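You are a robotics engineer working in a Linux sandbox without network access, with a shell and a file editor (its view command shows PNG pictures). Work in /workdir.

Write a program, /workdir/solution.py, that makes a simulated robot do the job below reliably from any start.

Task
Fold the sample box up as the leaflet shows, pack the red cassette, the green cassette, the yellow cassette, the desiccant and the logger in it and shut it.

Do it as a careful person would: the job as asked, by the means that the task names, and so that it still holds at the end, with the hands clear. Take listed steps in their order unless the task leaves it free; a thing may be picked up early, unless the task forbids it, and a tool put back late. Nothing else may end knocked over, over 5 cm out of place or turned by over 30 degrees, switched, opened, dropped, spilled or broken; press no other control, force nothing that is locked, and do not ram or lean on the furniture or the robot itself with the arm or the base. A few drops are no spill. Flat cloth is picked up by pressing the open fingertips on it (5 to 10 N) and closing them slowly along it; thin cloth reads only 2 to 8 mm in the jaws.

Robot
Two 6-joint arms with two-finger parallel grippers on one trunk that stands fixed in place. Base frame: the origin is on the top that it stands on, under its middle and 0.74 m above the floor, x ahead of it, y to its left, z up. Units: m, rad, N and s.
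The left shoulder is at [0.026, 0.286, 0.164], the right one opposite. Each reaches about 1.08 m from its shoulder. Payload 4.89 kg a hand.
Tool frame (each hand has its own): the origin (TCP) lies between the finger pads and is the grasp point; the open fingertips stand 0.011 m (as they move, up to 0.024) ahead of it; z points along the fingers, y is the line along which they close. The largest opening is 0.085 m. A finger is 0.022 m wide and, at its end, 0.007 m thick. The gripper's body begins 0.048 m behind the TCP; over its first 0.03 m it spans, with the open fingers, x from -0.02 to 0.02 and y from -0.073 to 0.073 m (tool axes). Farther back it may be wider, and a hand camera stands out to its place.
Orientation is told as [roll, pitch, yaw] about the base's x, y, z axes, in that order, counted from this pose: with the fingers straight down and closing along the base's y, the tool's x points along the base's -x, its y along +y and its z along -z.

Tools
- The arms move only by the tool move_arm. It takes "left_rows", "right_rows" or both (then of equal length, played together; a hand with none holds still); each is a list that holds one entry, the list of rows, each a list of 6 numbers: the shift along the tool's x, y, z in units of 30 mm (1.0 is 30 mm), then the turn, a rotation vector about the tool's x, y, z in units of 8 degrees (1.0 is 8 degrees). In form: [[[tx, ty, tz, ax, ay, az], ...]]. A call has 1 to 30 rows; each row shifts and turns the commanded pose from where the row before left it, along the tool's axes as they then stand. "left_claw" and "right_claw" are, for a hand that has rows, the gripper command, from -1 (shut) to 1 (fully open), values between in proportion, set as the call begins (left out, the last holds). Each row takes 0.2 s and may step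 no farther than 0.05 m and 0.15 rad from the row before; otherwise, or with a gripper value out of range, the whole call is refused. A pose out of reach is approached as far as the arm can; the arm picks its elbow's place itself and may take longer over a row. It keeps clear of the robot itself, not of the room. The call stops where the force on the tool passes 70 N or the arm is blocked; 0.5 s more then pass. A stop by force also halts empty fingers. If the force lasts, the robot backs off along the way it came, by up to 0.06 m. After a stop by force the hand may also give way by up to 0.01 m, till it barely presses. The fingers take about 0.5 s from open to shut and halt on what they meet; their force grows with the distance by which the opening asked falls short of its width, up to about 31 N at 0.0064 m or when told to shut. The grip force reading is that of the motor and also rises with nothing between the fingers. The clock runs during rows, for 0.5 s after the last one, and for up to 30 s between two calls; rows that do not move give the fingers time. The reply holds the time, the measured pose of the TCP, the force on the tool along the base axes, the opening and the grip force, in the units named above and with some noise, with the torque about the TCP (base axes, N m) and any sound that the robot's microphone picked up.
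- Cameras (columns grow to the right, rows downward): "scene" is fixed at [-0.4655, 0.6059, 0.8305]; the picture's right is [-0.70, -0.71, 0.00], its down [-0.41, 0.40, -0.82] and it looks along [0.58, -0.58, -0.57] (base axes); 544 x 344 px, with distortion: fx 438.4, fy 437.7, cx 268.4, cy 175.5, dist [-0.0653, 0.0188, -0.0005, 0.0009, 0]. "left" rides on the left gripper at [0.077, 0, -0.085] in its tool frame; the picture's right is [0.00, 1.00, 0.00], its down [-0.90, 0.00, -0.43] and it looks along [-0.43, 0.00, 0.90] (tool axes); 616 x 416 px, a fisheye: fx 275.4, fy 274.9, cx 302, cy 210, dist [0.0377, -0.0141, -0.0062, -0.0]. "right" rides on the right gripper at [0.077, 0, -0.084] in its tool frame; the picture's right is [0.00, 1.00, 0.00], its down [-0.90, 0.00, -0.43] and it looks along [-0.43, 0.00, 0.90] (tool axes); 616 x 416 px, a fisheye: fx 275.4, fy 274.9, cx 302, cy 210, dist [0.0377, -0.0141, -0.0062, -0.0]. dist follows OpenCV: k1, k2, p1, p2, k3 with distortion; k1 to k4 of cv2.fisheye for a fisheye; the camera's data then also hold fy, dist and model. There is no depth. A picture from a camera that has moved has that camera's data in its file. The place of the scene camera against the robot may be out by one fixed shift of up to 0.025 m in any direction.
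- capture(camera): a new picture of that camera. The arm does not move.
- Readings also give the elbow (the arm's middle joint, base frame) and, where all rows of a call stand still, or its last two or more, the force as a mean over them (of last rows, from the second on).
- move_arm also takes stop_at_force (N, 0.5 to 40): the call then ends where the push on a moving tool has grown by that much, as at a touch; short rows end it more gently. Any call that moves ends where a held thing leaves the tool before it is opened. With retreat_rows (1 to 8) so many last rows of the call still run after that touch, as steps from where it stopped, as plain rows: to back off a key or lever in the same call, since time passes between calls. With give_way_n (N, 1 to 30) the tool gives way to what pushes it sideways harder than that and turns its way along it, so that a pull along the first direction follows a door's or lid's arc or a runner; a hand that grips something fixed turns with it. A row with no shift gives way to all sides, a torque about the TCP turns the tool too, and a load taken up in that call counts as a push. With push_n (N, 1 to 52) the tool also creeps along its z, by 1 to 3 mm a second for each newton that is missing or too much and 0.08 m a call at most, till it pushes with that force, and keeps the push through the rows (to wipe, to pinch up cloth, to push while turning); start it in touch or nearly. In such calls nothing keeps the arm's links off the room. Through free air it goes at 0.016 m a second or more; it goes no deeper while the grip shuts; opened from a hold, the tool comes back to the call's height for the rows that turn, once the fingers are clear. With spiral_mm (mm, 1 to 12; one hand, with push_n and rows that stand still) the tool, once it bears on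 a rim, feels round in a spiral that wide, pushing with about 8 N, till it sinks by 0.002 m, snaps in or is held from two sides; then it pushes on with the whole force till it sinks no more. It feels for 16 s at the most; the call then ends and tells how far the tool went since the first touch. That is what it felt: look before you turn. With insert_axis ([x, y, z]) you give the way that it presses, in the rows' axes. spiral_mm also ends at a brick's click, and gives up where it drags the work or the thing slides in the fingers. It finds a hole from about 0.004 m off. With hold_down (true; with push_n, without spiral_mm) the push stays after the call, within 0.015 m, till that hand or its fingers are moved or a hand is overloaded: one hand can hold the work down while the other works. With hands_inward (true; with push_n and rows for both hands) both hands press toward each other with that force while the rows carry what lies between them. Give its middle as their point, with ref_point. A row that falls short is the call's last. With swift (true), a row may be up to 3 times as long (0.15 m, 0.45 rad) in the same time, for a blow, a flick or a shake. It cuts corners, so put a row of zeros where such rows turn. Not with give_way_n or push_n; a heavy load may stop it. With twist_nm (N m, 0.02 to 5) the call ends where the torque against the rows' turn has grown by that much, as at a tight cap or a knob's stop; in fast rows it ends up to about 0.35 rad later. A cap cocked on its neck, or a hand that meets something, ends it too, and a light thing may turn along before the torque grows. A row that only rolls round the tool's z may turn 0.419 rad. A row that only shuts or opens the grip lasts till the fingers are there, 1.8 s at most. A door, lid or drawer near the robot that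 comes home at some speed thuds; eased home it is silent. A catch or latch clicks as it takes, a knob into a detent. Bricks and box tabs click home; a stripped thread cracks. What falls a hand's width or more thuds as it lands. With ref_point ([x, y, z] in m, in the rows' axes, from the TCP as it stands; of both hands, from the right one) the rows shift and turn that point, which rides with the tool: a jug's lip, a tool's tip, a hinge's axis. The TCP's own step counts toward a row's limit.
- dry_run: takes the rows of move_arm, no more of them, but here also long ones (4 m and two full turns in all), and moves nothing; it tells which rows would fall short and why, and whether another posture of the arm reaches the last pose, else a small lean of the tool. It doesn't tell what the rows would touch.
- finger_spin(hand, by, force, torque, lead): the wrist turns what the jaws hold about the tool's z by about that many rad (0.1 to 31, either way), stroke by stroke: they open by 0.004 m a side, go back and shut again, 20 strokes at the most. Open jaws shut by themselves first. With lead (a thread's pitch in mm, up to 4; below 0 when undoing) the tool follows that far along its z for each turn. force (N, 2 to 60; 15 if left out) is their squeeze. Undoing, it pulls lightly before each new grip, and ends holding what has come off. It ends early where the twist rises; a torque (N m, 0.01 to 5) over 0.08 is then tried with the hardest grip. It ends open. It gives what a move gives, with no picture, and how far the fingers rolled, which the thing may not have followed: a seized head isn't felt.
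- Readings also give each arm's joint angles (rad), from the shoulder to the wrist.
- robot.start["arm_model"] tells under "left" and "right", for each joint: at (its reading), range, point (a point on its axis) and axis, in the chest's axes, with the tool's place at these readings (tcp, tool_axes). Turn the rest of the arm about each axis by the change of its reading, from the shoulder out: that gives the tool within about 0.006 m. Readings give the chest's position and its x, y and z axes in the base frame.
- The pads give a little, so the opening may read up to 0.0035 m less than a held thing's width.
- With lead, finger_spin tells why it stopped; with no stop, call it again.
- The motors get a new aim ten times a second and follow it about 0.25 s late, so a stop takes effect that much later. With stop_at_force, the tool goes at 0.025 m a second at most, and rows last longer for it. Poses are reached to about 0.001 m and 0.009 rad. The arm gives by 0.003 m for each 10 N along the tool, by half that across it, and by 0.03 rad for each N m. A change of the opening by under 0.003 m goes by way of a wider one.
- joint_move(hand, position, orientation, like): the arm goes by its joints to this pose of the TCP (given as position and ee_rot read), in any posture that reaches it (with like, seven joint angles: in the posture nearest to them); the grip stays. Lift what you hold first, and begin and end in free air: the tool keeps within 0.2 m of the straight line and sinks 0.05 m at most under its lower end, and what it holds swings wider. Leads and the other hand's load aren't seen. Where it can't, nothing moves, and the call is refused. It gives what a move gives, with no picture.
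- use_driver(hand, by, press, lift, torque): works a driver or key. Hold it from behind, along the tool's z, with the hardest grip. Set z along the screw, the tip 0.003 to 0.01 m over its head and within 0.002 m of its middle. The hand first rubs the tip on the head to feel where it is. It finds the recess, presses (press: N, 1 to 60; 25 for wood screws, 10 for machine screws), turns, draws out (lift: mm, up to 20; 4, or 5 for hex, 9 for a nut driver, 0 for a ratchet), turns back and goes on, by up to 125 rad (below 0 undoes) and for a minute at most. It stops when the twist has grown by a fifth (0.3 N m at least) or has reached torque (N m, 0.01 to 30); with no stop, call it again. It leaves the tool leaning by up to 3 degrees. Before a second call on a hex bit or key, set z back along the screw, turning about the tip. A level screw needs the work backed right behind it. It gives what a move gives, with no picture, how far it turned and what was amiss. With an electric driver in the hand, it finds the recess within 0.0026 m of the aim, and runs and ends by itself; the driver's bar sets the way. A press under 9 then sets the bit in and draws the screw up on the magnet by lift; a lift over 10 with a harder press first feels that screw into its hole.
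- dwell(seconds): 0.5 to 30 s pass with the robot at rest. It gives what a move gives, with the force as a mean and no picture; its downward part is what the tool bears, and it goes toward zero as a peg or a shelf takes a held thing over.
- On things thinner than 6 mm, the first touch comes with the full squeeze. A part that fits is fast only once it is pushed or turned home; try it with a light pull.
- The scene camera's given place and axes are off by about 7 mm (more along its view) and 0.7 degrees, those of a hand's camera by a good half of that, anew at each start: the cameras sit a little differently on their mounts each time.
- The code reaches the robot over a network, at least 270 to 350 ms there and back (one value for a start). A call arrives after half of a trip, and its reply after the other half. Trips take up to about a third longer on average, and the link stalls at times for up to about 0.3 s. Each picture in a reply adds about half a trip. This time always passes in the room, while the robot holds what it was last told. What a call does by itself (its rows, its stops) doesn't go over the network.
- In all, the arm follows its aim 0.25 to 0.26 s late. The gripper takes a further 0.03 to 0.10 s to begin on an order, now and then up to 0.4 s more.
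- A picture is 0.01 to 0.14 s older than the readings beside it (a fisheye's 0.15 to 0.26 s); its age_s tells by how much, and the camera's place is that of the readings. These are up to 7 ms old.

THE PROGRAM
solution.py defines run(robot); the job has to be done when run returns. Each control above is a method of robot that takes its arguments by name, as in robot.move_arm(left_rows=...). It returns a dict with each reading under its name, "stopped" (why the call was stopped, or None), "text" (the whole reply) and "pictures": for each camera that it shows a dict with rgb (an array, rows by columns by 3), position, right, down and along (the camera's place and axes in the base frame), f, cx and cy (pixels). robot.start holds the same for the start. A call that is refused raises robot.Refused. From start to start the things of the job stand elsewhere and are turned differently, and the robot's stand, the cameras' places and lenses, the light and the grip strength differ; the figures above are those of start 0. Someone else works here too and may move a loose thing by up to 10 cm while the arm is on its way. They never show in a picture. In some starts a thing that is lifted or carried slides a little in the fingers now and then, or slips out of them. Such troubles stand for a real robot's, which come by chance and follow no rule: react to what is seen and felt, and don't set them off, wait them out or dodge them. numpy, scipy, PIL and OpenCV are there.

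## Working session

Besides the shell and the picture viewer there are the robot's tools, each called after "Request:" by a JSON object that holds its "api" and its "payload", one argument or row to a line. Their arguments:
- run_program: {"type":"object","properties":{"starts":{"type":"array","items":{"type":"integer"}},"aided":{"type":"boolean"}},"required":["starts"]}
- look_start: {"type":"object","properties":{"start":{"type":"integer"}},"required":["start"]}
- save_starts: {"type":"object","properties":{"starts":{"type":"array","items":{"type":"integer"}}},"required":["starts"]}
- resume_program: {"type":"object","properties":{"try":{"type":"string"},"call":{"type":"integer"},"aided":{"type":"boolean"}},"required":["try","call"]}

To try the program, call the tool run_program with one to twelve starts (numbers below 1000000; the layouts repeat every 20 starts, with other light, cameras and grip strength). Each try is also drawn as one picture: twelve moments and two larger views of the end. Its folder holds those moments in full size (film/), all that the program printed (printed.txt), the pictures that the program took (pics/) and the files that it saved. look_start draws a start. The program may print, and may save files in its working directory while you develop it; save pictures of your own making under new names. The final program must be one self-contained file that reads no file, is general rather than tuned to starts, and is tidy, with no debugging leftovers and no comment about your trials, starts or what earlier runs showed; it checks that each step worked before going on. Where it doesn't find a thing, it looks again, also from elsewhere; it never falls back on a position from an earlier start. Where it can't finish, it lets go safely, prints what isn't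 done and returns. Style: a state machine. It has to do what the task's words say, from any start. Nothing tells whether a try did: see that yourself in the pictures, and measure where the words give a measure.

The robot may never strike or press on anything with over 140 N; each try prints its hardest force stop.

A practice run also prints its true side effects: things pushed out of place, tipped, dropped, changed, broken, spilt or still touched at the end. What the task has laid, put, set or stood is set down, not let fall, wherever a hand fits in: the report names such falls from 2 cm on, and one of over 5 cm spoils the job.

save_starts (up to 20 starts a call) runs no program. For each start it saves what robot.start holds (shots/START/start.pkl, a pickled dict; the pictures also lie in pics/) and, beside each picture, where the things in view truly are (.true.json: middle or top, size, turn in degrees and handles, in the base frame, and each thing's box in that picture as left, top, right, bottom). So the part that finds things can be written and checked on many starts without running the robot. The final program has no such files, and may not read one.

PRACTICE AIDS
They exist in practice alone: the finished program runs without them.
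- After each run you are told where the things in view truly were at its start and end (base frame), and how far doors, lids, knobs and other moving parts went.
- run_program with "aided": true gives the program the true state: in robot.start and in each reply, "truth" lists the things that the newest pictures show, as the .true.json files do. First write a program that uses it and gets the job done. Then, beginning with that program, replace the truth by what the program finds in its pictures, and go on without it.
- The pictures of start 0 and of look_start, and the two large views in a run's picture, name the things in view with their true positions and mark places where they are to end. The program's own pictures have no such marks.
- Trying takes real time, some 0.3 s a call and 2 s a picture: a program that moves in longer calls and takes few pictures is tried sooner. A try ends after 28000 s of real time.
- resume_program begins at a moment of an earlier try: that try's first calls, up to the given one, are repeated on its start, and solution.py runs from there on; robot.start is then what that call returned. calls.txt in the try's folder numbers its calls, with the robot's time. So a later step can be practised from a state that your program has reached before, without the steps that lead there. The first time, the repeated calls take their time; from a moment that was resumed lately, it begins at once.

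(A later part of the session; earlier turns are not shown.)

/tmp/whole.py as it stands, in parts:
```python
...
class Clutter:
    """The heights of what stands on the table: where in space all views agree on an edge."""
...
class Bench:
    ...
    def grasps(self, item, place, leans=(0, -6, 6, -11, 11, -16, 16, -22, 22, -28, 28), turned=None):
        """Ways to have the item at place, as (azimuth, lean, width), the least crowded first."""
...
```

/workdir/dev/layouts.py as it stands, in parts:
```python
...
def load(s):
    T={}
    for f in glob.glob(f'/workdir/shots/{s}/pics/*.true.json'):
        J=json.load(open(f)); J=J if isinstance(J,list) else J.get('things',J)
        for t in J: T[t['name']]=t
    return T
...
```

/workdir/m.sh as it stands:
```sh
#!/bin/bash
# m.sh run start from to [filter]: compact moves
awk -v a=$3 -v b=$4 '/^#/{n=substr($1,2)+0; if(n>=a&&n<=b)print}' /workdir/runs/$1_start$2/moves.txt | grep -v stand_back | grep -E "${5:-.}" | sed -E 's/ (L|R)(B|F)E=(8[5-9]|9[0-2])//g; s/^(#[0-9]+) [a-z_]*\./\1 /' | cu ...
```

```bash
cd /workdir; for s in 40 47 51 52 56; do echo "## $s"; awk '/^== roll_front_wall/{p++} /^== (press_tabs|crease)/{if(p)p+=10} p==1' runs/067_start$s/moves.txt | grep -E 'roll_front_wall [lr]' | awk '{s=""; for(i=11;i<=NF;i++) if($i~/^(FW|WT|IW|LS|RS|LFE|RFE)=/) s=s" "$i; printf "%s(%d,%d F%d,%d %s)%s\n", $3,$5,$6,$9,$10,$11,s}' | head -13; done
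```

```text
## 40
r(-82,34 F1,14 o87.4) IW=3 LFE=89 LS=92 RS=92
l(78,59 F1,4 o50.1) FW=90 IW=13 LFE=90 LS=92 RFE=90 WT=68
l(69,47 F-1,5 o51.4) FW=90 IW=26 LFE=90 LS=92 RFE=90 WT=72
l(69,39 F0,6 o47.3) FW=89 IW=38 LFE=90 LS=92 RFE=90 WT=74
l(72,31 F0,2 o40.5) FW=89 IW=39 LFE=90 RFE=90 RS=92 WT=89
l(73,25 F-3,2 o32.2) FW=89 IW=40 LFE=90 LS=92 RFE=90 WT=97
l(76,22 F-3,2 o24.6) FW=88 IW=55 LFE=90 RFE=90 RS=90 WT=96
l(78,20 F-3,1 o25.3) FW=89 IW=59 LFE=90 LS=90 RFE=90 WT=97
l(78,20 F-4,5 o20.4) FW=89 IW=65 LFE=90 LS=90 RFE=90 WT=95
l(71,19 F1,1 o33.2) FW=89 IW=50 LFE=90 LS=90 RFE=90 WT=93
l(71,8 F-1,0 o32.9) FW=89 IW=55 LFE=90 RFE=90 RS=90 WT=96
l(83,8 F2,9 o9.4) FW=90 IW=109 LFE=90 LS=91 RFE=90 WT=71
l(83,8 F-5,8 o9.4) FW=90 IW=108 LFE=90 LS=91 RFE=90 WT=72
## 47
r(-80,37 F-2,27 o87.1) IW=3 LFE=90 LS=92 RS=92
l(78,60 F1,3 o50.6) FW=90 IW=13 LFE=90 LS=92 RFE=90 WT=68
l(69,48 F0,3 o51.4) FW=90 IW=25 LFE=90 LS=92 RFE=90 WT=72
l(69,40 F-1,5 o45.6) FW=90 IW=41 LFE=90 LS=92 RFE=90 WT=73
l(71,31 F0,4 o41.5) FW=90 IW=56 LFE=90 LS=92 RFE=90 WT=75
l(73,25 F0,4 o32.2) FW=90 IW=63 LFE=90 LS=92 RFE=90 WT=77
l(77,20 F-1,-1 o24.3) FW=88 IW=76 LFE=90 LS=90 RFE=90 WT=79
l(77,20 F-4,2 o24.1) FW=88 IW=77 LFE=90 LS=90 RFE=90 WT=80
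l(80,19 F-1,3 o17.8) FW=89 IW=83 LFE=90 LS=90 RFE=90 WT=83
l(72,19 F0,2 o32.5) FW=89 IW=69 LFE=90 LS=90 RFE=90 WT=76
l(72,7 F0,1 o32.6) FW=89 IW=72 LFE=90 LS=90 RFE=90 WT=79
l(82,7 F-1,3 o9.3) FW=90 IW=111 LFE=90 LS=92 RFE=90 WT=69
l(83,7 F-1,2 o9.3) FW=90 IW=111 LFE=90 LS=92 RFE=90 WT=69
## 51
r(-83,34 F1,10 o87.8) IW=4 LFE=88 LS=91 RS=90
l(76,61 F1,2 o50.2) FW=90 IW=13 LFE=90 LS=91 RFE=90 WT=65
l(68,49 F1,2 o52.1) FW=90 IW=13 LFE=90 RFE=90 RS=90 WT=80
l(68,41 F1,3 o45.8) FW=90 IW=13 LFE=90 RFE=90 RS=90 WT=94
l(69,34 F0,6 o41.5) FW=90 IW=22 LFE=90 RFE=90 RS=90 WT=98
l(72,28 F-1,4 o32.0) FW=90 IW=36 LFE=90 RFE=90 RS=90 WT=98
l(76,23 F-2,4 o24.8) FW=90 IW=52 LFE=90 LS=91 RFE=90 WT=98
l(77,22 F-4,5 o20.6) FW=90 IW=60 LFE=90 LS=91 RFE=90 WT=98
l(71,22 F2,1 o33.1) FW=90 IW=46 LFE=90 RFE=90 RS=90 WT=94
l(71,10 F2,3 o32.7) FW=90 IW=52 LFE=90 RFE=90 RS=90 WT=97
l(77,9 F-4,4 o23.9) FW=89 IW=67 LFE=90 RFE=90 RS=90 WT=94
l(77,9 F-4,3 o21.7) FW=89 IW=76 LFE=90 RFE=90 RS=90 WT=88
## 52
r(-84,34 F0,11 o88.0) IW=3 LFE=88 LS=92 RS=91
l(77,58 F1,4 o50.6) FW=90 IW=13 LFE=90 LS=92 RFE=90 WT=68
l(68,46 F0,4 o52.8) FW=90 IW=24 LFE=90 RFE=90 RS=91 WT=73
l(69,38 F0,2 o47.2) FW=90 IW=27 LFE=90 RFE=90 RS=91 WT=87
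l(70,31 F-1,4 o42.9) FW=89 IW=29 LFE=90 RFE=90 RS=91 WT=98
l(73,24 F0,4 o32.1) FW=90 IW=42 LFE=90 RFE=90 RS=91 WT=98
l(75,21 F0,2 o25.4) FW=89 IW=54 LFE=90 RFE=90 RS=91 WT=97
l(76,21 F-2,3 o25.4) FW=89 IW=54 LFE=90 RFE=90 RS=90 WT=97
l(78,20 F0,6 o20.6) FW=89 IW=62 LFE=90 RFE=90 RS=90 WT=97
l(71,20 F4,1 o33.6) FW=90 IW=48 LFE=90 RFE=90 RS=90 WT=93
l(70,8 F2,5 o34.0) FW=90 IW=52 LFE=90 RFE=90 RS=90 WT=97
l(77,7 F-2,2 o23.2) FW=89 IW=72 LFE=90 RFE=90 RS=90 WT=90
l(78,7 F-5,4 o21.1) FW=89 IW=82 LFE=90 RFE=90 RS=90 WT=84
## 56
r(-81,33 F1,7 o88.2) IW=1 LFE=89 LS=92 RS=92
l(78,59 F1,4 o50.4) FW=90 IW=14 LFE=90 RFE=90 RS=92 WT=67
l(69,47 F0,4 o51.6) FW=90 IW=24 LFE=90 LS=92 RFE=90 WT=72
l(70,38 F0,3 o46.1) FW=90 IW=34 LFE=90 LS=92 RFE=90 WT=81
l(71,31 F0,4 o40.7) FW=90 IW=31 LFE=90 LS=92 RFE=90 WT=97
l(74,25 F-2,5 o32.8) FW=90 IW=40 LFE=90 LS=92 RFE=90 WT=98
l(75,21 F-1,2 o24.4) FW=90 IW=54 LFE=90 LS=91 RFE=90 WT=98
l(76,20 F-3,3 o23.8) FW=90 IW=55 LFE=90 LS=91 RFE=90 WT=98
l(77,20 F-2,4 o20.4) FW=89 IW=62 LFE=90 LS=91 RFE=90 WT=97
l(71,20 F2,0 o32.9) FW=90 IW=48 LFE=90 LS=91 RFE=90 WT=94
l(71,8 F1,3 o32.1) FW=90 IW=54 LFE=90 LS=91 RFE=90 WT=97
l(83,7 F-2,8 o9.3) FW=90 IW=109 LFE=90 RFE=90 RS=91 WT=71
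l(83,8 F2,14 o9.3) FW=90 IW=109 LFE=90 RFE=90 RS=91 WT=72
```

```bash
cd /workdir; ./m.sh 067 47 255 266 | cut -c1-150; echo; ./m.sh 067 51 189 194| cut -c1-150; grep -A12 '^== roll' runs/067_start51/log.txt | head -9; for s in 40 42 43 44 48 49 53 56 59; do grep -E 'press_tabs l' runs/067_start$s/moves.txt | awk '$6<60' | sed -E 's/ (L|R)(B|F)E=[0-9]+//g'| cut -c1-130; done
```

```text
#255 press_tabs l 1.2 74.6 53.4 F -4 1 20 o0.0  | B(169,-15,0) FW=52 IW=75 LBE=76 LS=92 RBE=84 WT=48
#256 press_tabs l -0.3 74.6 87.3 F 0 0 0 o0.0  | B(169,-15,0) FW=52 IW=63 LBE=76 LS=92 RBE=84 WT=46
#257 come_down l 40.8 75.2 76.4 F 0 0 0 o0.0  | B(169,-15,0) FW=52 IW=63 LBE=76 LS=92 RBE=84 WT=46
#258 come_down l 40.9 76.0 62.6 F 0 0 0 o0.0  | B(169,-15,0) FW=52 IW=65 LBE=76 LS=92 RBE=84 WT=47
#259 press_tabs l 40.7 74.7 53.2 F -1 1 20 o0.0  | B(169,-15,0) FW=52 IW=76 LBE=76 LS=92 RBE=84 WT=47
#260 press_tabs l 40.1 74.7 84.9 F -1 0 0 o0.0  | B(169,-15,0) FW=52 IW=63 LBE=76 LS=92 RBE=84 RS=91 WT=46
#261 come_down l -38.7 75.7 72.9 F 0 0 1 o0.0  | B(169,-15,0) FW=52 IW=63 LBE=76 RBE=84 RS=91 WT=46
#262 come_down l -39.7 75.9 61.3 F 0 0 0 o0.0  | B(169,-15,0) FW=52 IW=66 LBE=76 RBE=84 RS=91 WT=48
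#263 press_tabs l -39.5 73.9 53.1 F -2 1 22 o0.0  | B(169,-15,0) FW=53 IW=76 LBE=76 RBE=84 RS=91 WT=46
#264 press_tabs l -39.6 75.3 86.6 F 0 0 0 o0.0  | B(169,-15,0) FW=52 IW=63 LBE=76 LS=92 RBE=84 RS=91 WT=46
#265 lift_off r 6.4 -86.5 57.3 F -1 0 1 o85.4  | B(169,-15,0) FW=52 IW=63 LBE=76 RBE=83 RS=77 WT=46
#266 let_go l -39.6 76.8 173.9 F 0 0 -1 o0.0  | B(169,-15,0) IW=63 LBE=76 LS=77 RBE=83 RS=77 WT=46

#189 roll_front_wall l -0.8 71.2 22.4 F 1 2 1 o33.1  | B(172,-18,0) FW=90 IW=46 RS=90 WT=94
#190 roll_front_wall l -0.6 71.3 10.0 F 0 2 3 o32.7  | B(172,-18,0) FW=90 IW=52 RS=90 WT=97
#191 roll_front_wall l -0.7 77.0 9.6 F -1 -4 4 o23.9  | B(173,-20,0) FW=89 IW=67 RS=90 WT=94
#192 roll_front_wall l -0.4 77.3 9.9 F 1 -4 3 o21.7  | B(172,-15,0) FW=89 IW=76 RS=90 WT=88
#193 let_go l -0.4 77.2 12.1 F -1 -1 0 o42.5  | B(172,-15,0) FW=88 IW=65 RS=90 WT=85
#194 let_go l -0.8 75.4 176.1 F 0 0 -1 o42.1  | B(173,-14,0) IW=40 LS=92 RS=91 WT=57
== roll_front_wall #175 t=426 FW=41 IW=4 LBE=88 LFE=88 LS=67 RFE=88 WT=22
  #179 glance (172,-18,0) err 0.3 -2.0 0.3 BIG
!! TROUBLE roll_front_wall #192 the inner wall has not come down
  #200 read_box (172,-15,0) err -0.1 -0.9 0.5  WT=89/57 IW=3/40 LBE=90/84
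== roll_front_wall #200 t=482 FW=52 IW=40 LBE=84 LFE=88 LS=76 RFE=88 WT=57
  #204 glance (172,-15,0) err 0.5 -1.0 0.6  IW=3/40
!! TROUBLE roll_front_wall #217 the inner wall has not come down
  #225 read_box (172,-36,0) err -0.1 -0.9 0.6  LS=89/76
== roll_front_wall #225 t=537 FW=13 IW=5 LBE=88 LFE=88 LS=76 RFE=88 WT=92
#293 press_tabs l -2.9 82.7 53.0 F -6 0 22 o0.1 heard: click, click | B(172,-23,0) FW=90 IW=92 LS=91 WT=87
#246 press_tabs l -2.7 80.8 53.0 F -4 0 21 o0.0 heard: click, click | B(173,-21,0) FW=90 IW=90 LS=92 WT=89
#329 press_tabs l -1.3 79.4 53.1 F -2 -1 16 o0.2 heard: click, click | B(175,-15,1) FW=90 IW=93 LS=92 WT=86
#334 press_tabs l -4.4 79.4 52.7 F -6 2 20 o0.0 heard: click, click | B(176,-20,1) FW=90 IW=88 LS=90 WT=91
#247 press_tabs l 2.6 81.0 52.9 F -1 2 18 o0.1 heard: click, click | B(172,-20,1) FW=90 IW=92 LS=90 WT=88
#311 press_tabs l -3.9 82.1 53.0 F -6 0 20 o0.0 heard: click, click | B(177,-21,1) FW=90 IW=91 LS=90 RS=91 WT=89
#261 press_tabs l 0.3 80.6 52.8 F -6 1 21 o0.0 heard: click, click | B(172,-20,1) FW=90 IW=88 LS=91 WT=91
#293 press_tabs l -1.7 81.4 52.8 F -6 1 22 o0.1 heard: click, click | B(173,-20,0) FW=90 IW=91 RS=91 WT=89
#310 press_tabs l -1.8 80.5 53.3 F -6 0 19 o0.0 heard: click, click | B(170,-19,1) FW=90 IW=93 LS=91 WT=86
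```

```bash
cd /workdir; ./m.sh 067 47 249 254 | cut -c1-150; for s in 40 42 43 44 48 49 51 52 53 56 59; do echo -n "$s: "; awk '/^== roll_front_wall/{p++} /^== (press_tabs|crease)/{if(p)p+=10} p==1' runs/067_start$s/moves.txt | grep -E 'roll_front_wall l' | awk '$6<14' | head -4 | awk '{s=""; for(i=11;i<=NF;i++) if($i~/^(WT|IW)=/) s=s" "$i; printf "(%d,%.1f %s%s) ", $5,$6,$11,s}'; echo; done
```

```text
#249 roll_front_wall l -0.0 82.8 7.0 F 2 -1 3 o9.3  | B(170,-27,0) FW=90 IW=111 LBE=94 LS=92 RBE=100 WT=69
#250 roll_front_wall l 1.6 83.9 7.0 F 1 -1 2 o9.3  | B(169,-21,0) FW=90 IW=111 LS=92 WT=69
#251 roll_front_wall l 1.2 82.6 8.4 F 0 -2 0 o40.0  | B(169,-20,0) FW=88 IW=93 LS=92 WT=67
#252 roll_front_wall l -0.0 78.7 89.0 F -1 1 0 o40.0  | B(169,-15,0,t1) FW=52 IW=63 LBE=77 LS=92 WT=46
#253 come_down l 1.5 74.9 74.7 F 0 0 1 o0.0  | B(169,-15,0) FW=52 IW=63 LBE=77 LS=92 RBE=84 WT=46
#254 come_down l 1.8 74.9 61.7 F 0 1 1 o0.0  | B(169,-15,0) FW=52 IW=66 LBE=76 LS=92 RBE=84 WT=47
40: (71,8.3 o32.9 IW=55 WT=96) (83,8.5 o9.4 IW=109 WT=71) (83,8.4 o9.4 IW=108 WT=72) (84,10.2 o39.7 IW=103 WT=76) 
42: (71,6.8 o32.4 IW=54 WT=97) (83,7.6 o9.1 IW=108 WT=72) (82,7.5 o9.1 IW=108 WT=72) (83,9.3 o39.7 IW=102 WT=77) 
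43: (71,8.6 o32.9 IW=54 WT=97) (78,8.4 o18.7 IW=89 WT=79) (83,8.2 o9.5 IW=109 WT=71) (83,10.1 o40.5 IW=102 WT=77) 
44: (72,6.5 o32.4 IW=59 WT=93) (83,7.2 o8.9 IW=110 WT=71) (83,7.2 o8.9 IW=109 WT=71) (83,9.0 o39.9 IW=103 WT=76) 
48: (72,7.4 o32.8 IW=56 WT=95) (83,8.1 o9.2 IW=109 WT=71) (83,8.4 o9.2 IW=109 WT=71) (84,9.1 o40.5 IW=102 WT=77) 
49: (71,7.0 o32.7 IW=55 WT=96) (82,7.1 o9.2 IW=109 WT=71) (83,7.3 o9.2 IW=109 WT=72) (83,9.2 o40.5 IW=102 WT=77) 
51: (71,10.0 o32.7 IW=52 WT=97) (77,9.6 o23.9 IW=67 WT=94) (77,9.9 o21.7 IW=76 WT=88) 
52: (70,8.6 o34.0 IW=52 WT=97) (77,7.6 o23.2 IW=72 WT=90) (78,7.8 o21.1 IW=82 WT=84) 
53: (71,6.9 o32.0 IW=55 WT=97) (83,7.2 o9.4 IW=109 WT=71) (83,7.3 o9.4 IW=109 WT=72) (84,7.3 o39.8 IW=102 WT=77) 
56: (71,8.1 o32.1 IW=54 WT=97) (83,7.7 o9.3 IW=109 WT=71) (83,8.0 o9.3 IW=109 WT=72) (84,7.7 o39.7 IW=102 WT=77) 
59: (71,6.8 o33.5 IW=54 WT=96) (83,6.4 o9.8 IW=110 WT=70) (83,6.6 o9.8 IW=110 WT=70) (84,8.0 o40.5 IW=103 WT=76) 
```

```bash
cd /workdir; ./m.sh 067 44 115 117 | cut -c1-130; echo; ./m.sh 067 44 355 364 | cut -c1-130; echo; ./m.sh 067 48 350 368 | cut -c1-150; awk '/^== fold_flap/{p=1} p' runs/067_start48/log.txt | cut -c1-130 | head -14
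```

```text
#115 lift_edge l 132.0 48.5 30.5 F 10 0 2 o0.0  | B(97,-148,-7) LS=37
#116 fold_panel l 145.8 44.0 3.7 F 0 0 -1 o0.0  | B(97,-148,-7) LS=14
#117 fold_panel l 148.3 42.1 10.8 F 0 0 0 o0.0 stopped in row 4 (right hand): the force on the tool passed its limit at 70 N (the 

#356 come_down l 21.6 106.2 74.6 F 0 1 1 o0.2  | B(166,102,0) FW=89 IW=88 WT=91
#357 come_down l 19.2 105.2 4.6 F 0 0 -1 o0.2  | B(166,102,0) FW=89 IW=88 LS=90 WT=91
#358 lift_edge l 21.2 105.0 0.6 F -2 1 6 o0.2  | B(166,102,0) FW=89 IW=88 LS=90 WT=91
#359 lift_edge l 20.8 102.5 0.3 F 0 18 8 o0.2  | B(166,98,0) FW=91 IW=88 LS=90 WT=91
#360 lift_edge l 20.5 78.4 112.0 F 1 5 3 o0.2  | B(167,80,0,t37) BW=36 FW=89 IW=88 LS=90 LID=1 WT=91
#361 crease_back_wall l 20.6 4.6 174.6 F -15 3 62 o0.2  | B(168,10,0,t91) FW=90 IW=88 LBE=111 LS=90 WT=91
#362 crease_back_wall l 20.1 49.1 149.2 F 1 0 1 o0.2 stopped in row 11 (left hand): the force on the tool passed its limit at 75 N
#363 let_go l 19.0 48.9 177.6 F 0 0 0 o0.2  | B(168,62,0,t30) BW=30 FW=89 IW=89 WT=91
#364 let_go r 34.8 -212.9 174.3 F 0 1 0 o0.1  | B(168,75,0) FW=89 IW=89 LS=90 LID=-1 WT=91

#350 hold l 0.3 -164.6 3.8 F -6 4 28 o0.0  | B(176,98,0,t3) BW=3 LS=90 LW=87 RS=90 RW=85
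#352 come_down r 25.6 -355.3 80.3 F 1 0 -1 o0.0  | B(176,98,0,t3) BW=3 LS=90 LW=87 RS=90 RW=85
#353 come_down r 25.4 -356.5 9.6 F 0 0 0 o0.0  | B(176,98,0,t3) BW=3 LS=90 LW=87 RS=90 RW=85
#354 lift_edge r 26.0 -355.6 3.3 F 1 0 0 o0.0  | B(176,98,0,t3) BW=3 LS=90 LW=87 RS=90 RW=85
#355 lift_edge r 25.0 -345.0 3.4 F 1 -1 2 o0.0  | B(176,99,0,t3) BW=3 LS=90 LW=87 RS=90 RW=85
#356 lift_edge r 25.1 -340.8 3.4 F 1 -1 4 o0.0  | B(176,99,0,t3) BW=3 LS=90 LW=87 RS=90 RW=85
#357 lift_edge r 25.3 -337.5 3.5 F 1 -2 2 o0.0  | B(176,99,0,t3) BW=3 LS=90 LW=87 RS=90 RW=85
#358 lift_edge r 24.6 -333.8 3.4 F 1 -1 3 o0.0  | B(176,99,0,t3) BW=3 LS=90 LW=87 RS=90 RW=85
#359 let_go l -0.8 -164.4 166.2 F 1 1 0 o0.0  | B(176,99,0,t2) BW=3 LS=90 LW=87 LID=-1 RS=90 RW=85
#360 let_go r 24.2 -332.4 174.9 F 0 0 -1 o0.0  | B(176,99,0) BW=3 LS=90 LW=87 LID=-1 RS=90 RW=85
#366 come_down l -0.4 -164.1 64.5 F -1 0 0 o0.0  | B(176,99,0) BW=3 LS=90 LW=87 LID=-1 RS=90 RW=85
#367 come_down l 0.4 -163.8 4.5 F 1 0 4 o0.0 stopped in row 2 (left hand): TOUCH | B(176,99,0,t3) BW=3 LS=90 LW=87 RS=90 RW=85
#368 let_go l -0.7 -164.6 175.8 F -1 0 0 o0.0  | B(176,99,0) BW=4 LS=90 LW=87 LID=-1 RS=90 RW=85
== fold_flap #337 t=780 FW=89 IW=92 LBE=87 LFE=90 LS=90 LW=87 LID=-1 WT=87
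  #347 read_box (176,99,0) err -0.1 0.3 -0.1  LW=96/87
  #351 glance (176,98,0) err -1.4 1.8 0.5  LW=96/87
!! TROUBLE fold_flap #358 the fingers do not meet the edge
  #365 read_box (176,99,0) err 0.5 0.9 -0.1  LW=96/87
== fold_flap #365 t=842 FW=89 IW=92 LBE=87 LFE=90 LS=90 LW=87 LID=-1 WT=87
!! TROUBLE fold_flap #367 something is in the way of the fingers
  #374 read_box (176,99,0) err 0.6 0.7 -0.1  LW=95/87
== fold_flap #374 t=862 FW=89 IW=92 LBE=87 LFE=90 LS=90 LW=87 LID=-1 WT=87
  #378 glance (176,99,0) err -0.9 3.2 0.9 BIG FL=9/0 LW=95/87
  #392 read_box (176,99,0) err 0.8 0.9 0.1  LW=95/87
== pack #392 t=906 FL=62 FW=89 IW=92 LBE=87 LFE=90 LS=90 LW=87 LID=-1 WT=87
  #400 pick red cassette [0.331 0.298] (0, 0.041) ('err', [1.3, 0.2], 'z', 0.016, 'tilt', 0)
  #402 carry red cassette [0.131 0.066]  ('err', [0.5, 0.5], 'z', 0.127, 'tilt', 1)
```

```bash
cd /workdir; for s in 40 42 43 44 48 49 53 56 59; do echo -n "$s: "; awk '/^== crease_back/{p++} /^== (fold_left_wing)/{if(p)p+=10} p==1' runs/067_start$s/moves.txt | grep -E 'crease_back_wall(.lift_edge)? l' | head -5| awk '{s=""; for(i=11;i<=NF;i++) if($i~/^B\(/) {s=$i; sub(/.*,/,"",s)}; printf "(%d,%d F%d,%d %s) ", $5,$6,$9,$10,s}'; echo; done; for s in 40 42 43 48 49 53 56 59; do echo -n "$s: "; awk '/^== fold_right_wing/{p=1} /^== (fold_flap)/{p=0} p' runs/067_start$s/moves.txt | grep -E 'fold_panel(.lift_edge)? r'| awk '{s=""; for(i=11;i<=NF;i++) if($i~/^RW=/) {s=$i}; printf "(%d,%d F%d,%d %s) ", $4,$6,$8,$10,s}'; echo; done
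```

```text
40: (106,0 F0,9 0)) (101,0 F18,6 0)) (78,111 F5,4 t40)) (10,152 F1,0 t93)) (126,91 F0,0 t28)) 
42: (105,0 F-2,6 0)) (101,0 F24,10 0)) (78,111 F6,3 t40)) (9,152 F0,-1 t93)) (124,91 F0,-1 t28)) 
43: (106,0 F1,2 0)) (101,0 F17,6 0)) (77,112 F4,2 t38)) (4,174 F4,56 t91)) (131,90 F0,0 t31)) 
44: (105,0 F1,6 0)) (102,0 F18,8 0)) (78,112 F5,3 t37)) (4,174 F3,62 t91)) (49,149 F0,1 t31)) 
48: (107,0 F1,6 0)) (102,0 F19,9 0)) (79,111 F4,2 t39)) (10,152 F1,-1 t92)) (125,90 F0,0 t28)) 
49: (104,0 F1,3 0)) (101,0 F22,6 0)) (78,112 F4,3 t40)) (9,151 F1,0 t94)) (123,91 F0,0 t28)) 
53: (106,0 F0,8 0)) (102,0 F18,5 0)) (78,112 F4,4 t39)) (7,173 F10,56 t92)) (135,91 F1,0 t33)) 
56: (106,0 F-1,3 0)) (101,0 F21,7 0)) (78,111 F4,4 t40)) (10,152 F1,-2 t93)) (125,91 F0,0 t28)) 
59: (104,0 F0,4 0)) (101,0 F20,7 0)) (78,112 F5,3 t39)) (10,152 F0,0 t92)) (127,90 F1,-1 t29)) 
40: (-134,0 F0,4 ) (-128,0 F-13,5 ) (-128,0 F-13,6 ) (-119,21 F0,0 ) (-139,2 F-1,0 ) (-65,13 F2,0 ) (-113,90 F0,1 ) (-135,0 F0,3 ) (-130,0 F-12,8 ) (-130,0 F-14,9 ) (-123,22 F-17,4 RW=31) (-140,3 F0,1 RW=10) (-65,14 F-2,4 RW=151) (-111,89 F0,0 RW=89) 
42: (-139,0 F0,0 ) (-130,0 F-6,0 ) (-131,0 F-11,1 ) (-131,0 F-14,2 ) (-125,22 F-14,2 RW=30) (-143,4 F0,0 RW=9) (-70,17 F-2,6 RW=142) (-117,92 F0,-1 RW=84) 
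43: (-132,0 F0,7 ) (-129,0 F-16,8 ) (-122,22 F-15,3 RW=33) (-139,3 F0,0 RW=11) (-64,14 F-2,5 RW=152) (-112,89 F0,-1 RW=90) 
48: (-133,1 F-1,1 ) (-128,1 F-11,2 ) (-127,1 F-13,0 ) (-128,1 F-14,2 ) (-121,25 F-13,2 RW=35) (-138,6 F0,0 RW=12) (-65,17 F-1,5 RW=145) (-111,93 F0,0 RW=85) 
49: (-136,1 F0,-1 ) (-131,1 F-14,2 ) (-119,26 F0,0 ) (-139,5 F0,0 ) (-66,17 F0,0 ) (-113,93 F0,0 ) (-133,0 F-2,6 ) (-128,0 F-13,2 ) (-120,24 F-13,2 RW=35) (-136,4 F0,-1 RW=12) (-63,15 F-2,4 RW=152) (-109,90 F0,-1 RW=90) 
53: (-135,2 F0,0 ) (-129,1 F-9,0 ) (-129,1 F-12,2 ) (-129,1 F-14,2 ) (-122,24 F-13,4 RW=34) (-140,5 F0,0 RW=12) (-67,18 F-2,5 RW=143) (-113,93 F0,-1 RW=84) 
56: (-138,0 F0,0 ) (-129,0 F-6,1 ) (-129,0 F-10,0 ) (-129,0 F-14,1 ) (-123,23 F-14,3 RW=32) (-142,5 F-1,0 RW=11) (-68,17 F-1,4 RW=142) (-114,92 F0,0 RW=84) 
59: (-138,0 F-3,5 ) (-128,0 F-13,4 ) (-120,24 F0,0 ) (-142,2 F1,-1 ) (-66,14 F0,0 ) (-115,90 F0,1 ) (-134,0 F0,4 ) (-127,0 F-15,9 ) (-122,21 F-12,1 RW=28) (-139,2 F0,0 RW=8) (-68,14 F-3,6 RW=149) (-115,88 F-1,0 RW=88) 
```

```bash
cd /workdir; for s in 40 42 43 49 53 56 59; do echo -n "$s: "; awk '/^== shut/{p++} p==1' runs/067_start$s/moves.txt | grep -E '(raise_lid|start_lid)(.gently)? r' | awk '{s=""; for(i=11;i<=NF;i++) if($i~/^(BW|LID)=/) {s=s" "substr($i,index($i,"=")+1)}; printf "(%d,%d F%d%s) ", $5,$6,$9,s}' | cut -d')' -f9-; grep raise_lid runs/067_start$s/log.txt; done; ./m.sh 067 56 533 536 | cut -c1-170
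```

```text
40:  (-89,222 F0 11) (-320,133 F1) (-306,36 F1) (-117,196 F-1 8) (-89,194 F0 8) (-67,184 F-1 13) (-48,172 F-1 22) (-30,156 F-1 32) (-20,139 F0 90 40) (-12,120 F-1 90 50) (-8,109 F0 90 56) (-4,101 F-1 90 60) 
  #574 raise_lid (177,106,0) err 0.4 0.2 0.7 
42:  (-85,221 F0 11) (-316,134 F1) (-303,38 F0) (-115,195 F0 8) (-86,193 F-1 8) (-64,184 F-1 14) (-44,170 F-2 24) (-28,155 F-1 33) (-22,138 F-1 90 40) (-38,119 F-1 90 40) (-43,111 F-2 90 41) (-51,102 F-2 90 41) 
43:  (-83,218 F-1 11) (-314,131 F0) (-304,34 F-1) (-113,193 F-1 8) (-83,191 F-1 8) (-62,182 F-1 15) (-43,168 F-1 25) (-26,153 F-1 34) (-14,134 F0 90 44) (-5,116 F-1 90 54) (-1,107 F0 90 58) (1,98 F0 90 63) 
  #555 raise_lid (176,104,1) err 0.3 0.3 0.6 
49:  (-91,218 F0 12) (-322,131 F0) (-311,35 F-1) (-118,192 F-1 8) (-90,189 F0 8) (-68,179 F-2 12) (-50,167 F-1 22) (-33,152 F-1 32) (-22,133 F-1 90 42) (-15,115 F0 90 51) (-12,104 F0 90 57) (-7,96 F0 90 62) 
  #561 raise_lid (177,106,-1) err -1.7 -1.4 0.1 
53:  (-86,216 F0 11) (-318,129 F0) (-307,34 F0) (-116,190 F0 8) (-87,189 F-1 8) (-65,179 F0 14) (-45,166 F-2 24) (-29,151 F-1 34) (-19,133 F-1 90 43) (-10,113 F0 90 53) (-7,104 F-1 90 58) (-3,95 F0 90 63) 
  #560 raise_lid (177,106,0) err 0.1 0.5 0.1 
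56:  (-87,219 F0 12) (-317,131 F0) (-305,34 F0) (-116,193 F0 8) (-87,191 F0 8) (-66,182 F0 13) (-46,169 F-1 23) (-30,153 F-1 33) (-27,135 F-1 90 39) (-37,118 F-2 90 40) (-49,106 F-1 90 40) (-55,98 F0 90 40) 
59:  (-90,219 F-1 12) (-319,131 F0) (-308,36 F0) (-118,194 F-1 8) (-90,191 F0 8) (-66,183 F-2 13) (-46,168 F1 23) (-30,154 F-1 33) (-19,135 F-1 90 42) (-11,117 F-1 90 51) (-7,108 F-1 90 56) (-3,99 F0 90 62) 
  #586 raise_lid (180,104,0) err -1.6 -2.3 -0.4 BIG
#533 gently r -8.0 -37.8 118.3 F -1 -2 6 o0.0  | B(180,131,-1) BW=90 FL=60 LW=85 LID=40 RS=91 RW=84 WT=88
#534 gently r -6.3 -49.5 106.6 F 1 -1 1 o0.0  | B(182,146,-2) BW=90 FL=60 LW=85 LID=40 RS=91 RW=83 WT=88
#535 gently r -6.3 -55.4 98.7 F -1 0 2 o0.0  | B(182,156,-2) BW=90 FL=60 LW=85 LID=40 RS=91 RW=83 WT=88
```

```bash
cd /workdir; awk '/^== shut/{p++} p>=2' runs/067_start42/log.txt | cut -c1-140 | head -16; ./m.sh 067 42 509 513 | cut -c1-140; ./m.sh 067 42 540 545 | cut -c1-140; ./m.sh 067 56 548 552 | cut -c1-200;  ./m.sh 067 44 108 117 'r -?[0-9]' | cut -c1-140; grep -h "44 MOVED\|MOVED" runs/067_start*/moved.txt | grep -v "sample box" | awk '{z=$0; if ($0 ~ /tilt [1-9][0-9]/) print}' | head
```

```text
== shut #506 t=1181 FL=60 FW=89 IW=91 LBE=88 LFE=90 LS=90 LW=88 LID=20 WT=88
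  #511 read_box (185,192,-3) err -1.0 -0.3 0.3 
!! TROUBLE shut #513 something is in the way of the fingers
  #520 read_box (185,192,-3) err -1.0 -0.2 0.3 
== shut #520 t=1209 FL=60 FW=89 IW=91 LBE=88 LFE=90 LS=90 LW=88 LID=20 WT=88
  #525 read_box (185,192,-3) err -0.9 -0.4 0.3 
!! TROUBLE shut #527 something is in the way of the fingers
  #534 read_box (185,192,-3) err -1.0 -0.3 0.3 
== shut #534 t=1236 FL=60 FW=89 IW=91 LBE=88 LFE=90 LS=90 LW=88 LID=20 WT=88
  #539 read_box (185,192,-3) err -1.2 -0.1 0.3 
  #545 look.stand_back stopped in row 6 (right hand): the force on the tool passed its limit at 96 N (the readings are from after the stop) 
!! TROUBLE shut #545 stopped in row 6 (right hand): the force on the tool passed its limit at 96 N (the readings are from after the stop) (h
  #552 read_box (174,108,0) err -1.2 -1.1 -0.1 
== shut #552 t=1272 FL=60 FW=89 IW=91 LFE=90 LS=90 LW=88 LID=21 RW=82 WT=88
  #557 read_box (174,108,0) err -1.3 -1.0 -0.1  FL=54/60
  #561 glance (173,103,0) err -0.8 -0.3 -0.3  FL=54/60
#512 come_down l 80.6 -31.3 76.4 F 0 0 0 o45.2  | B(185,192,-3) BW=45 FL=60 IW=91 LS=90 LW=88 LID=20 WT=88
#513 come_down l 82.3 -30.4 29.1 F -1 1 1 o45.2 stopped in row 2 (left hand): TOUCH | B(185,192,-3) BW=45 FL=60 IW=91 LS=90 LW=88 LID=20 WT=
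#540 come_down l 80.6 -28.8 76.5 F 0 -1 -1 o45.3  | B(185,192,-3) BW=45 FL=60 IW=91 LS=90 LW=88 LID=20 WT=88
#541 come_down l 79.6 -29.6 29.3 F 1 0 0 o45.3  | B(185,192,-3) BW=45 FL=60 IW=91 LS=90 LW=88 LID=20 WT=88
#542 bring_to l 81.6 -30.3 30.2 F -1 1 6 o3.0  | B(183,192,-3) BW=44 FL=60 IW=91 LS=89 LW=88 LID=20 WT=88
#543 slide l 81.5 -31.3 30.2 F 1 4 5 o3.0  | B(174,108,0) BW=38 FL=85 IW=91 LS=90 LW=88 LID=43 WT=88
#544 bring_to l 81.3 -31.4 32.7 F 0 0 0 o44.8  | B(174,108,0) BW=37 FL=85 IW=91 LS=90 LW=88 LID=44 WT=88
#549 come_down l 81.8 -27.8 75.8 F 0 0 0 o45.3  | B(185,206,-3) BW=45 FL=60 IW=91 LS=90 LW=85 LID=19 WT=88
#550 come_down l 81.8 -28.5 29.3 F 0 1 3 o45.3  | B(185,206,-3) BW=45 FL=60 IW=91 LS=90 LW=85 LID=19 WT=88
#551 bring_to l 81.5 -28.5 27.2 F 0 0 0 o2.8  | B(185,206,-3) BW=44 FL=60 IW=92 LS=90 LW=85 LID=19 WT=88
#552 slide l 81.0 -30.6 27.9 F 0 4 1 o2.8 left hand out of reach, approached as far as the arm can: row 7 (row 7: the arm would meet the other arm; short by 0.004 m and 0
#108 come_down r -37.5 47.2 11.4 F 1 0 0 o0.0  | B(98,-149,-7) 
#109 hold r -36.9 46.8 2.3 F -1 -9 31 o0.0  | B(98,-149,-7) 
```

```bash
cd /workdir; ./m.sh 067 48 406 411 | cut -c1-150; grep -A3 -B3 '^ *410\b' runs/067_start48/calls.txt | cut -c1-200 | head -5; cat > dev/o8.py <<'E'
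import glob,pickle
exec(''.join(open(f).read() for f in sorted(glob.glob('/workdir/src/*.py'))))
st=pickle.load(open(sorted(glob.glob('/workdir/shots/*/start.pkl'))[0],'rb'))
class R: start=st
job=Job(R)
f=sorted(glob.glob('/workdir/runs/067_start48/st_*.pkl'),key=lambda s:int(s.split('_')[-1][:-4]))
n,k,d,ar=pickle.load(open([x for x in f if int(x.split('_')[-1][:-4])>400][0],'rb')); print(n,k)
for i,v in zip(job.items,d.pop('items')): vars(i).update(v)
c=d.pop('clutter'); job.clutter=Clutter.__new__(Clutter); vars(job.clutter).update(c); vars(job).update(d); vars(job.arms).update(ar)
it=job.items[1]; print(it.place,job.clutter.wall,job.grasps(it,it.place)[:12])
print(st['arm_model']['left'])
E
python dev/o8.py
```

```text
#406 set_down l -44.6 -29.5 18.4 F 0 0 0 o50.4  | B(176,99,0) BW=4 FW=89 IW=92 LS=90 RS=90 WT=87
#407 set_down l -42.3 -33.9 132.2 F 0 0 0 o50.4  | B(176,99,0) BW=4 FW=89 IW=92 LS=90 RS=90 WT=87
#409 go_over l -42.3 -34.0 131.9 F 0 0 0 o50.4  | B(176,99,0) BW=4 FW=89 IW=92 LS=90 RS=90 WT=87
#410 go_over l 286.9 -76.0 137.7 F 0 0 0 o71.0 the left forearm leant on something, up to 57 N hardest press of base, trunk or arm so far: 57 N stoppe
#411 let_go l 287.3 -76.6 186.4 F 0 0 0 o71.0 hardest press of base, trunk or arm so far: 57 N | B(176,99,0) BW=4 LS=90 LW=87
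407 940.0 s move_arm
408 940.7 s dry_run
409 942.0 s move_arm
410 948.2 s move_arm
411 949.9 s move_arm
pack 407
[ 0.50087098 -0.08004035] 0.6 [(120, -28, 0.041), (135, -22, 0.041), (120, -22, 0.041), (135, -16, 0.041), (135, -11, 0.041), (120, -16, 0.041), (150, -16, 0.041), (120, -11, 0.041), (105, -28, 0.041), (135, -6, 0.041), (150, -11, 0.041), (120, -6, 0.041)]
{'at': [0.24766, 0.09983, 0.0, 1.67168, 1.77133, 1.57062, 0.24766], 'range': [[-2.96706, 2.96706], [-1.65806, 1.95477], [0.0, 0.0], [0.03491, 2.86234], [-1.15192, 4.76475], [-2.96706, 2.96706], [-3.05433, 3.05433]], 'point': [[0.06, 0.42, 0.0], [0.0262, 0.2862, 0.0], [0.0262, 0.2862, 0.0], [0.0993, 0.4028, 0.4229], [0.4717, 0.3086, 0.3448], [0.4406, 0.1855, 0.3448], [0.5375, 0.161, 0.2448]], 'axis': [[0.0, 0.0, -1.0], [0.2452, 0.9695, 0.0], [0.0, 0.0, 0.0], [0.2452, 0.9695, 0.0], [-0.2452, -0.9695, 0.0], [0.9695, -0.2452, 0.0], [0.0001, 0.0001, 1.0]], 'slides': [False, False, False, False, False, False, False], 'tcp': [0.5375, 0.161, 0.1027], 'tool_axes': [[-1.0, 0.0, 0.0001], [0.0, 1.0, -0.0001], [-0.0001, -0.0001, -1.0]]}
```

View /workdir/runs/067_start48/film.png

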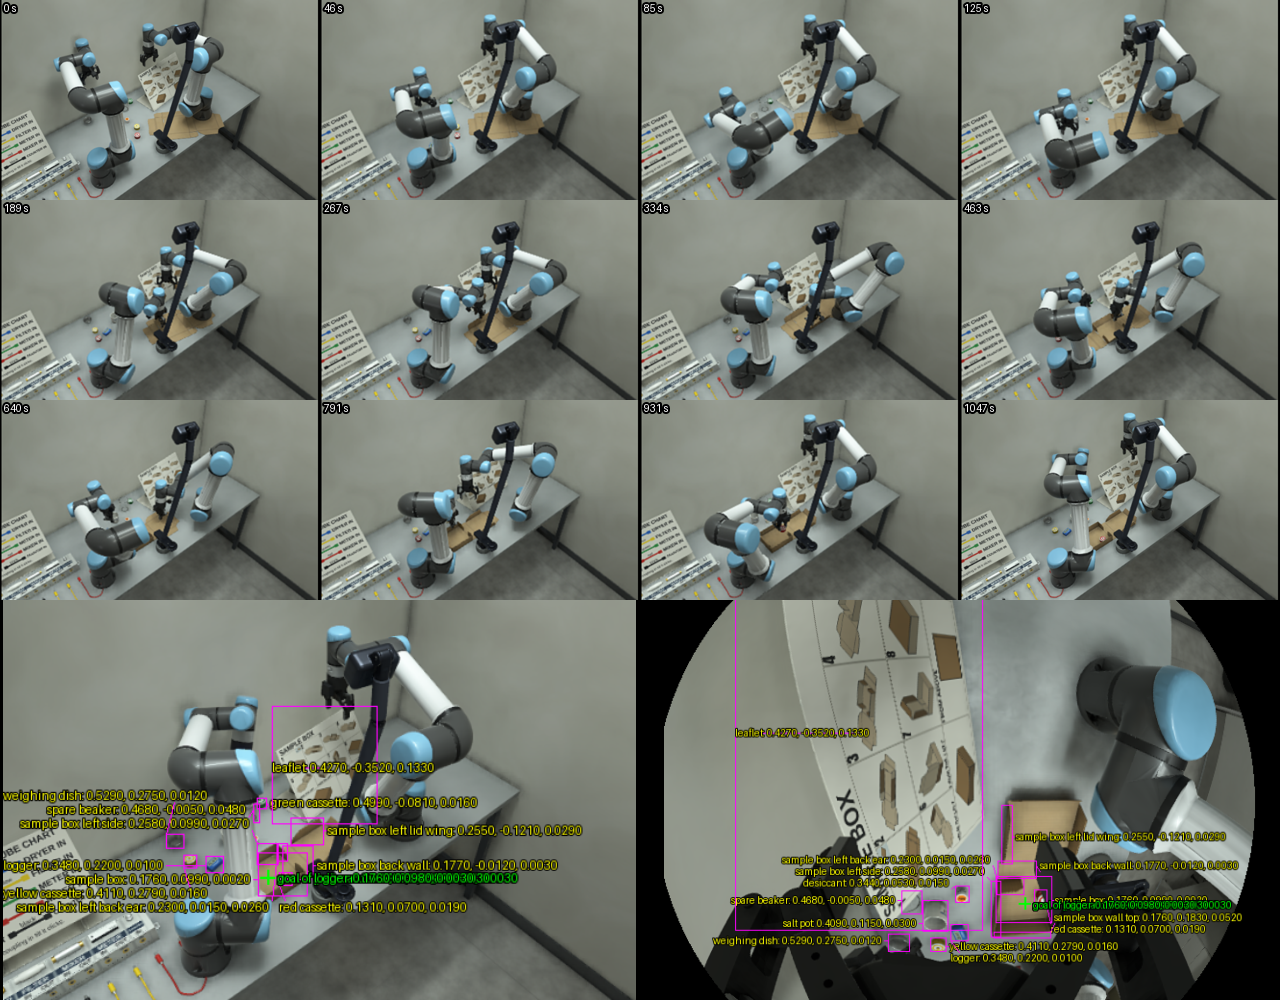

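```bash
cd /workdir; grep -l "leant" runs/067*/moves.txt; grep -hE ' (pick|seek) ' runs/067*/log.txt | sed -E 's/^ *#[0-9]+ //; s/np.float64//g' | awk '{print}' | grep -vE '\(0, 0.0(41|3|34)\)' | cut -c1-120; grep -h "set_down" runs/067*/log.txt | python3 -c "
import sys,re
v=[tuple(map(float,m.groups())) for l in sys.stdin if (m:=re.search(r\"err', \[(\S+), (\S+)\]\",l))]
import numpy as np; v=np.array(v); print(len(v),v.mean(0),v.std(0),np.abs(v).max(0))"; for s in 40 53 56 59; do n=$(grep -m1 'left the tool;' runs/067_start$s/log.txt | grep -v roll | grep -o '#[0-9]*' | head -1); grep -A4 'TROUBLE.*left the tool' runs/067_start$s/log.txt | cut -c1-150 | grep -v '^==' | tail -n +2; done; grep -h -v "sample box" runs/067_start40/moved.txt | head -8 | cut -c1-120
```

```text
runs/067_start48/moves.txt
seek red cassette [0.174 0.109]  ('err', [1.8, 0.8], 'z', 0.016, 'tilt', 0)
seek green cassette [0.442 0.189]  ('err', [1.3, 1.2], 'z', 0.016, 'tilt', 0)
pick red cassette [0.578 0.252] (-22, 0.041) ('err', [-0.8, -0.0], 'z', 0.016, 'tilt', 0)
pick green cassette [0.603 0.171] (6, 0.041) ('err', [-1.3, -1.3], 'z', 0.016, 'tilt', 0)
pick desiccant [ 0.335 -0.142] (-28, 0.03) ('err', [0.4, -0.1], 'z', 0.015, 'tilt', 0)
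pick yellow cassette [ 0.27  -0.066] (22, 0.041) ('err', [1.2, 1.2], 'z', 0.016, 'tilt', 0)
pick green cassette [0.541 0.096] (6, 0.041) ('err', [-0.9, -0.9], 'z', 0.016, 'tilt', 0)
pick desiccant [ 0.243 -0.073] (11, 0.03) ('err', [-2.0, -0.8], 'z', 0.015, 'tilt', 0)
pick yellow cassette [0.157 0.222] (-11, 0.041) ('err', [0.5, 1.2], 'z', 0.016, 'tilt', 0)
pick logger [0.218 0.262] (-11, 0.034) ('err', [0.1, -0.6], 'z', 0.01, 'tilt', 0)
pick yellow cassette [0.146 0.194] (-6, 0.041) ('err', [-0.8, -2.0], 'z', 0.016, 'tilt', 0)
pick green cassette [0.596 0.091] (6, 0.041) ('err', [-1.0, -1.3], 'z', 0.016, 'tilt', 0)
seek yellow cassette [0.353 0.292]  ('err', [1.0, 1.7], 'z', 0.016, 'tilt', 0)
pick desiccant [0.607 0.065] (16, 0.03) ('err', [0.4, -0.4], 'z', 0.015, 'tilt', 0)
pick logger [0.358 0.157] (6, 0.056) ('err', [0.4, 1.4], 'z', 0.01, 'tilt', 0)
pick logger [0.357 0.156] (11, 0.056) ('err', [-0.5, 0.5], 'z', 0.01, 'tilt', 0)
pick desiccant [0.242 0.224] (-6, 0.03) ('err', [0.1, 0.2], 'z', 0.015, 'tilt', 0)
seek logger [ 0.296 -0.03 ]  ('err', [1.9, 1.4], 'z', 0.01, 'tilt', 0)
pick logger [ 0.296 -0.029] (0, 0.056) ('err', [1.1, 2.0], 'z', 0.01, 'tilt', 0)
pick green cassette [0.207 0.333] (-22, 0.041) ('err', [3.5, 1.8], 'z', 0.016, 'tilt', 0)
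seek logger [0.301 0.234]  ('err', [-0.8, -0.9], 'z', 0.01, 'tilt', 0)
65 [0.09538462 0.01384615] [2.40086079 1.86892622] [7.7 6.3]
  #470 read_box (176,100,0) err 0.4 0.7 0.8 
  #481 seek green cassette [0.442 0.189]  ('err', [1.3, 1.2], 'z', 0.016, 'tilt', 0)
  #488 pick green cassette [0.442 0.189] (0, 0.041) ('err', [-1.5, 0.2], 'z', 0.016, 'tilt', 0)
  #490 read_box (176,101,0) err -0.7 0.6 0.2 
  #502 pick logger [0.357 0.156] (11, 0.056) ('err', [-0.5, 0.5], 'z', 0.01, 'tilt', 0)
  #505 carry logger [0.33  0.299]  ('err', [-0.3, -1.3], 'z', 0.131, 'tilt', 0)
  #442 read_box (176,100,0) err -0.4 0.5 0.1 
  #450 pick green cassette [0.183 0.05 ] (0, 0.041) ('err', [0.5, -0.0], 'z', 0.019, 'tilt', 0)
  #452 carry green cassette [0.176 0.049]  ('err', [-0.5, -0.1], 'z', 0.129, 'tilt', 0)
  #61 read_box (143,-179,-35) err -0.9 -0.7 -0.3 
  #68 read_box (143,-179,-35) err -0.8 -0.8 -0.3 
  #36 MOVED red cassette [0.149, 0.048, 0.016] [0.172, 0.108, 0.016] tilt 0 yaw -90.0 -85.0
  #57 MOVED red cassette [0.174, 0.109, 0.016] [0.175, 0.111, 0.128] tilt 0 yaw -86.0 -86.0
  #58 MOVED red cassette [0.175, 0.111, 0.128] [0.34, 0.33, 0.126] tilt 0 yaw -86.0 -86.0
  #59 MOVED red cassette [0.34, 0.33, 0.126] [0.341, 0.328, 0.078] tilt 0 yaw -86.0 -86.0
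  #60 MOVED red cassette [0.341, 0.328, 0.078] [0.339, 0.328, 0.016] tilt 0 yaw -86.0 -86.0
  #71 MOVED green cassette [0.267, 0.118, 0.016] [0.266, 0.116, 0.129] tilt 0 yaw -131.0 -131.0
  #72 MOVED green cassette [0.266, 0.116, 0.129] [0.415, 0.278, 0.127] tilt 0 yaw -131.0 -131.0
  #73 MOVED green cassette [0.415, 0.278, 0.127] [0.414, 0.278, 0.082] tilt 0 yaw -131.0 -131.0
```

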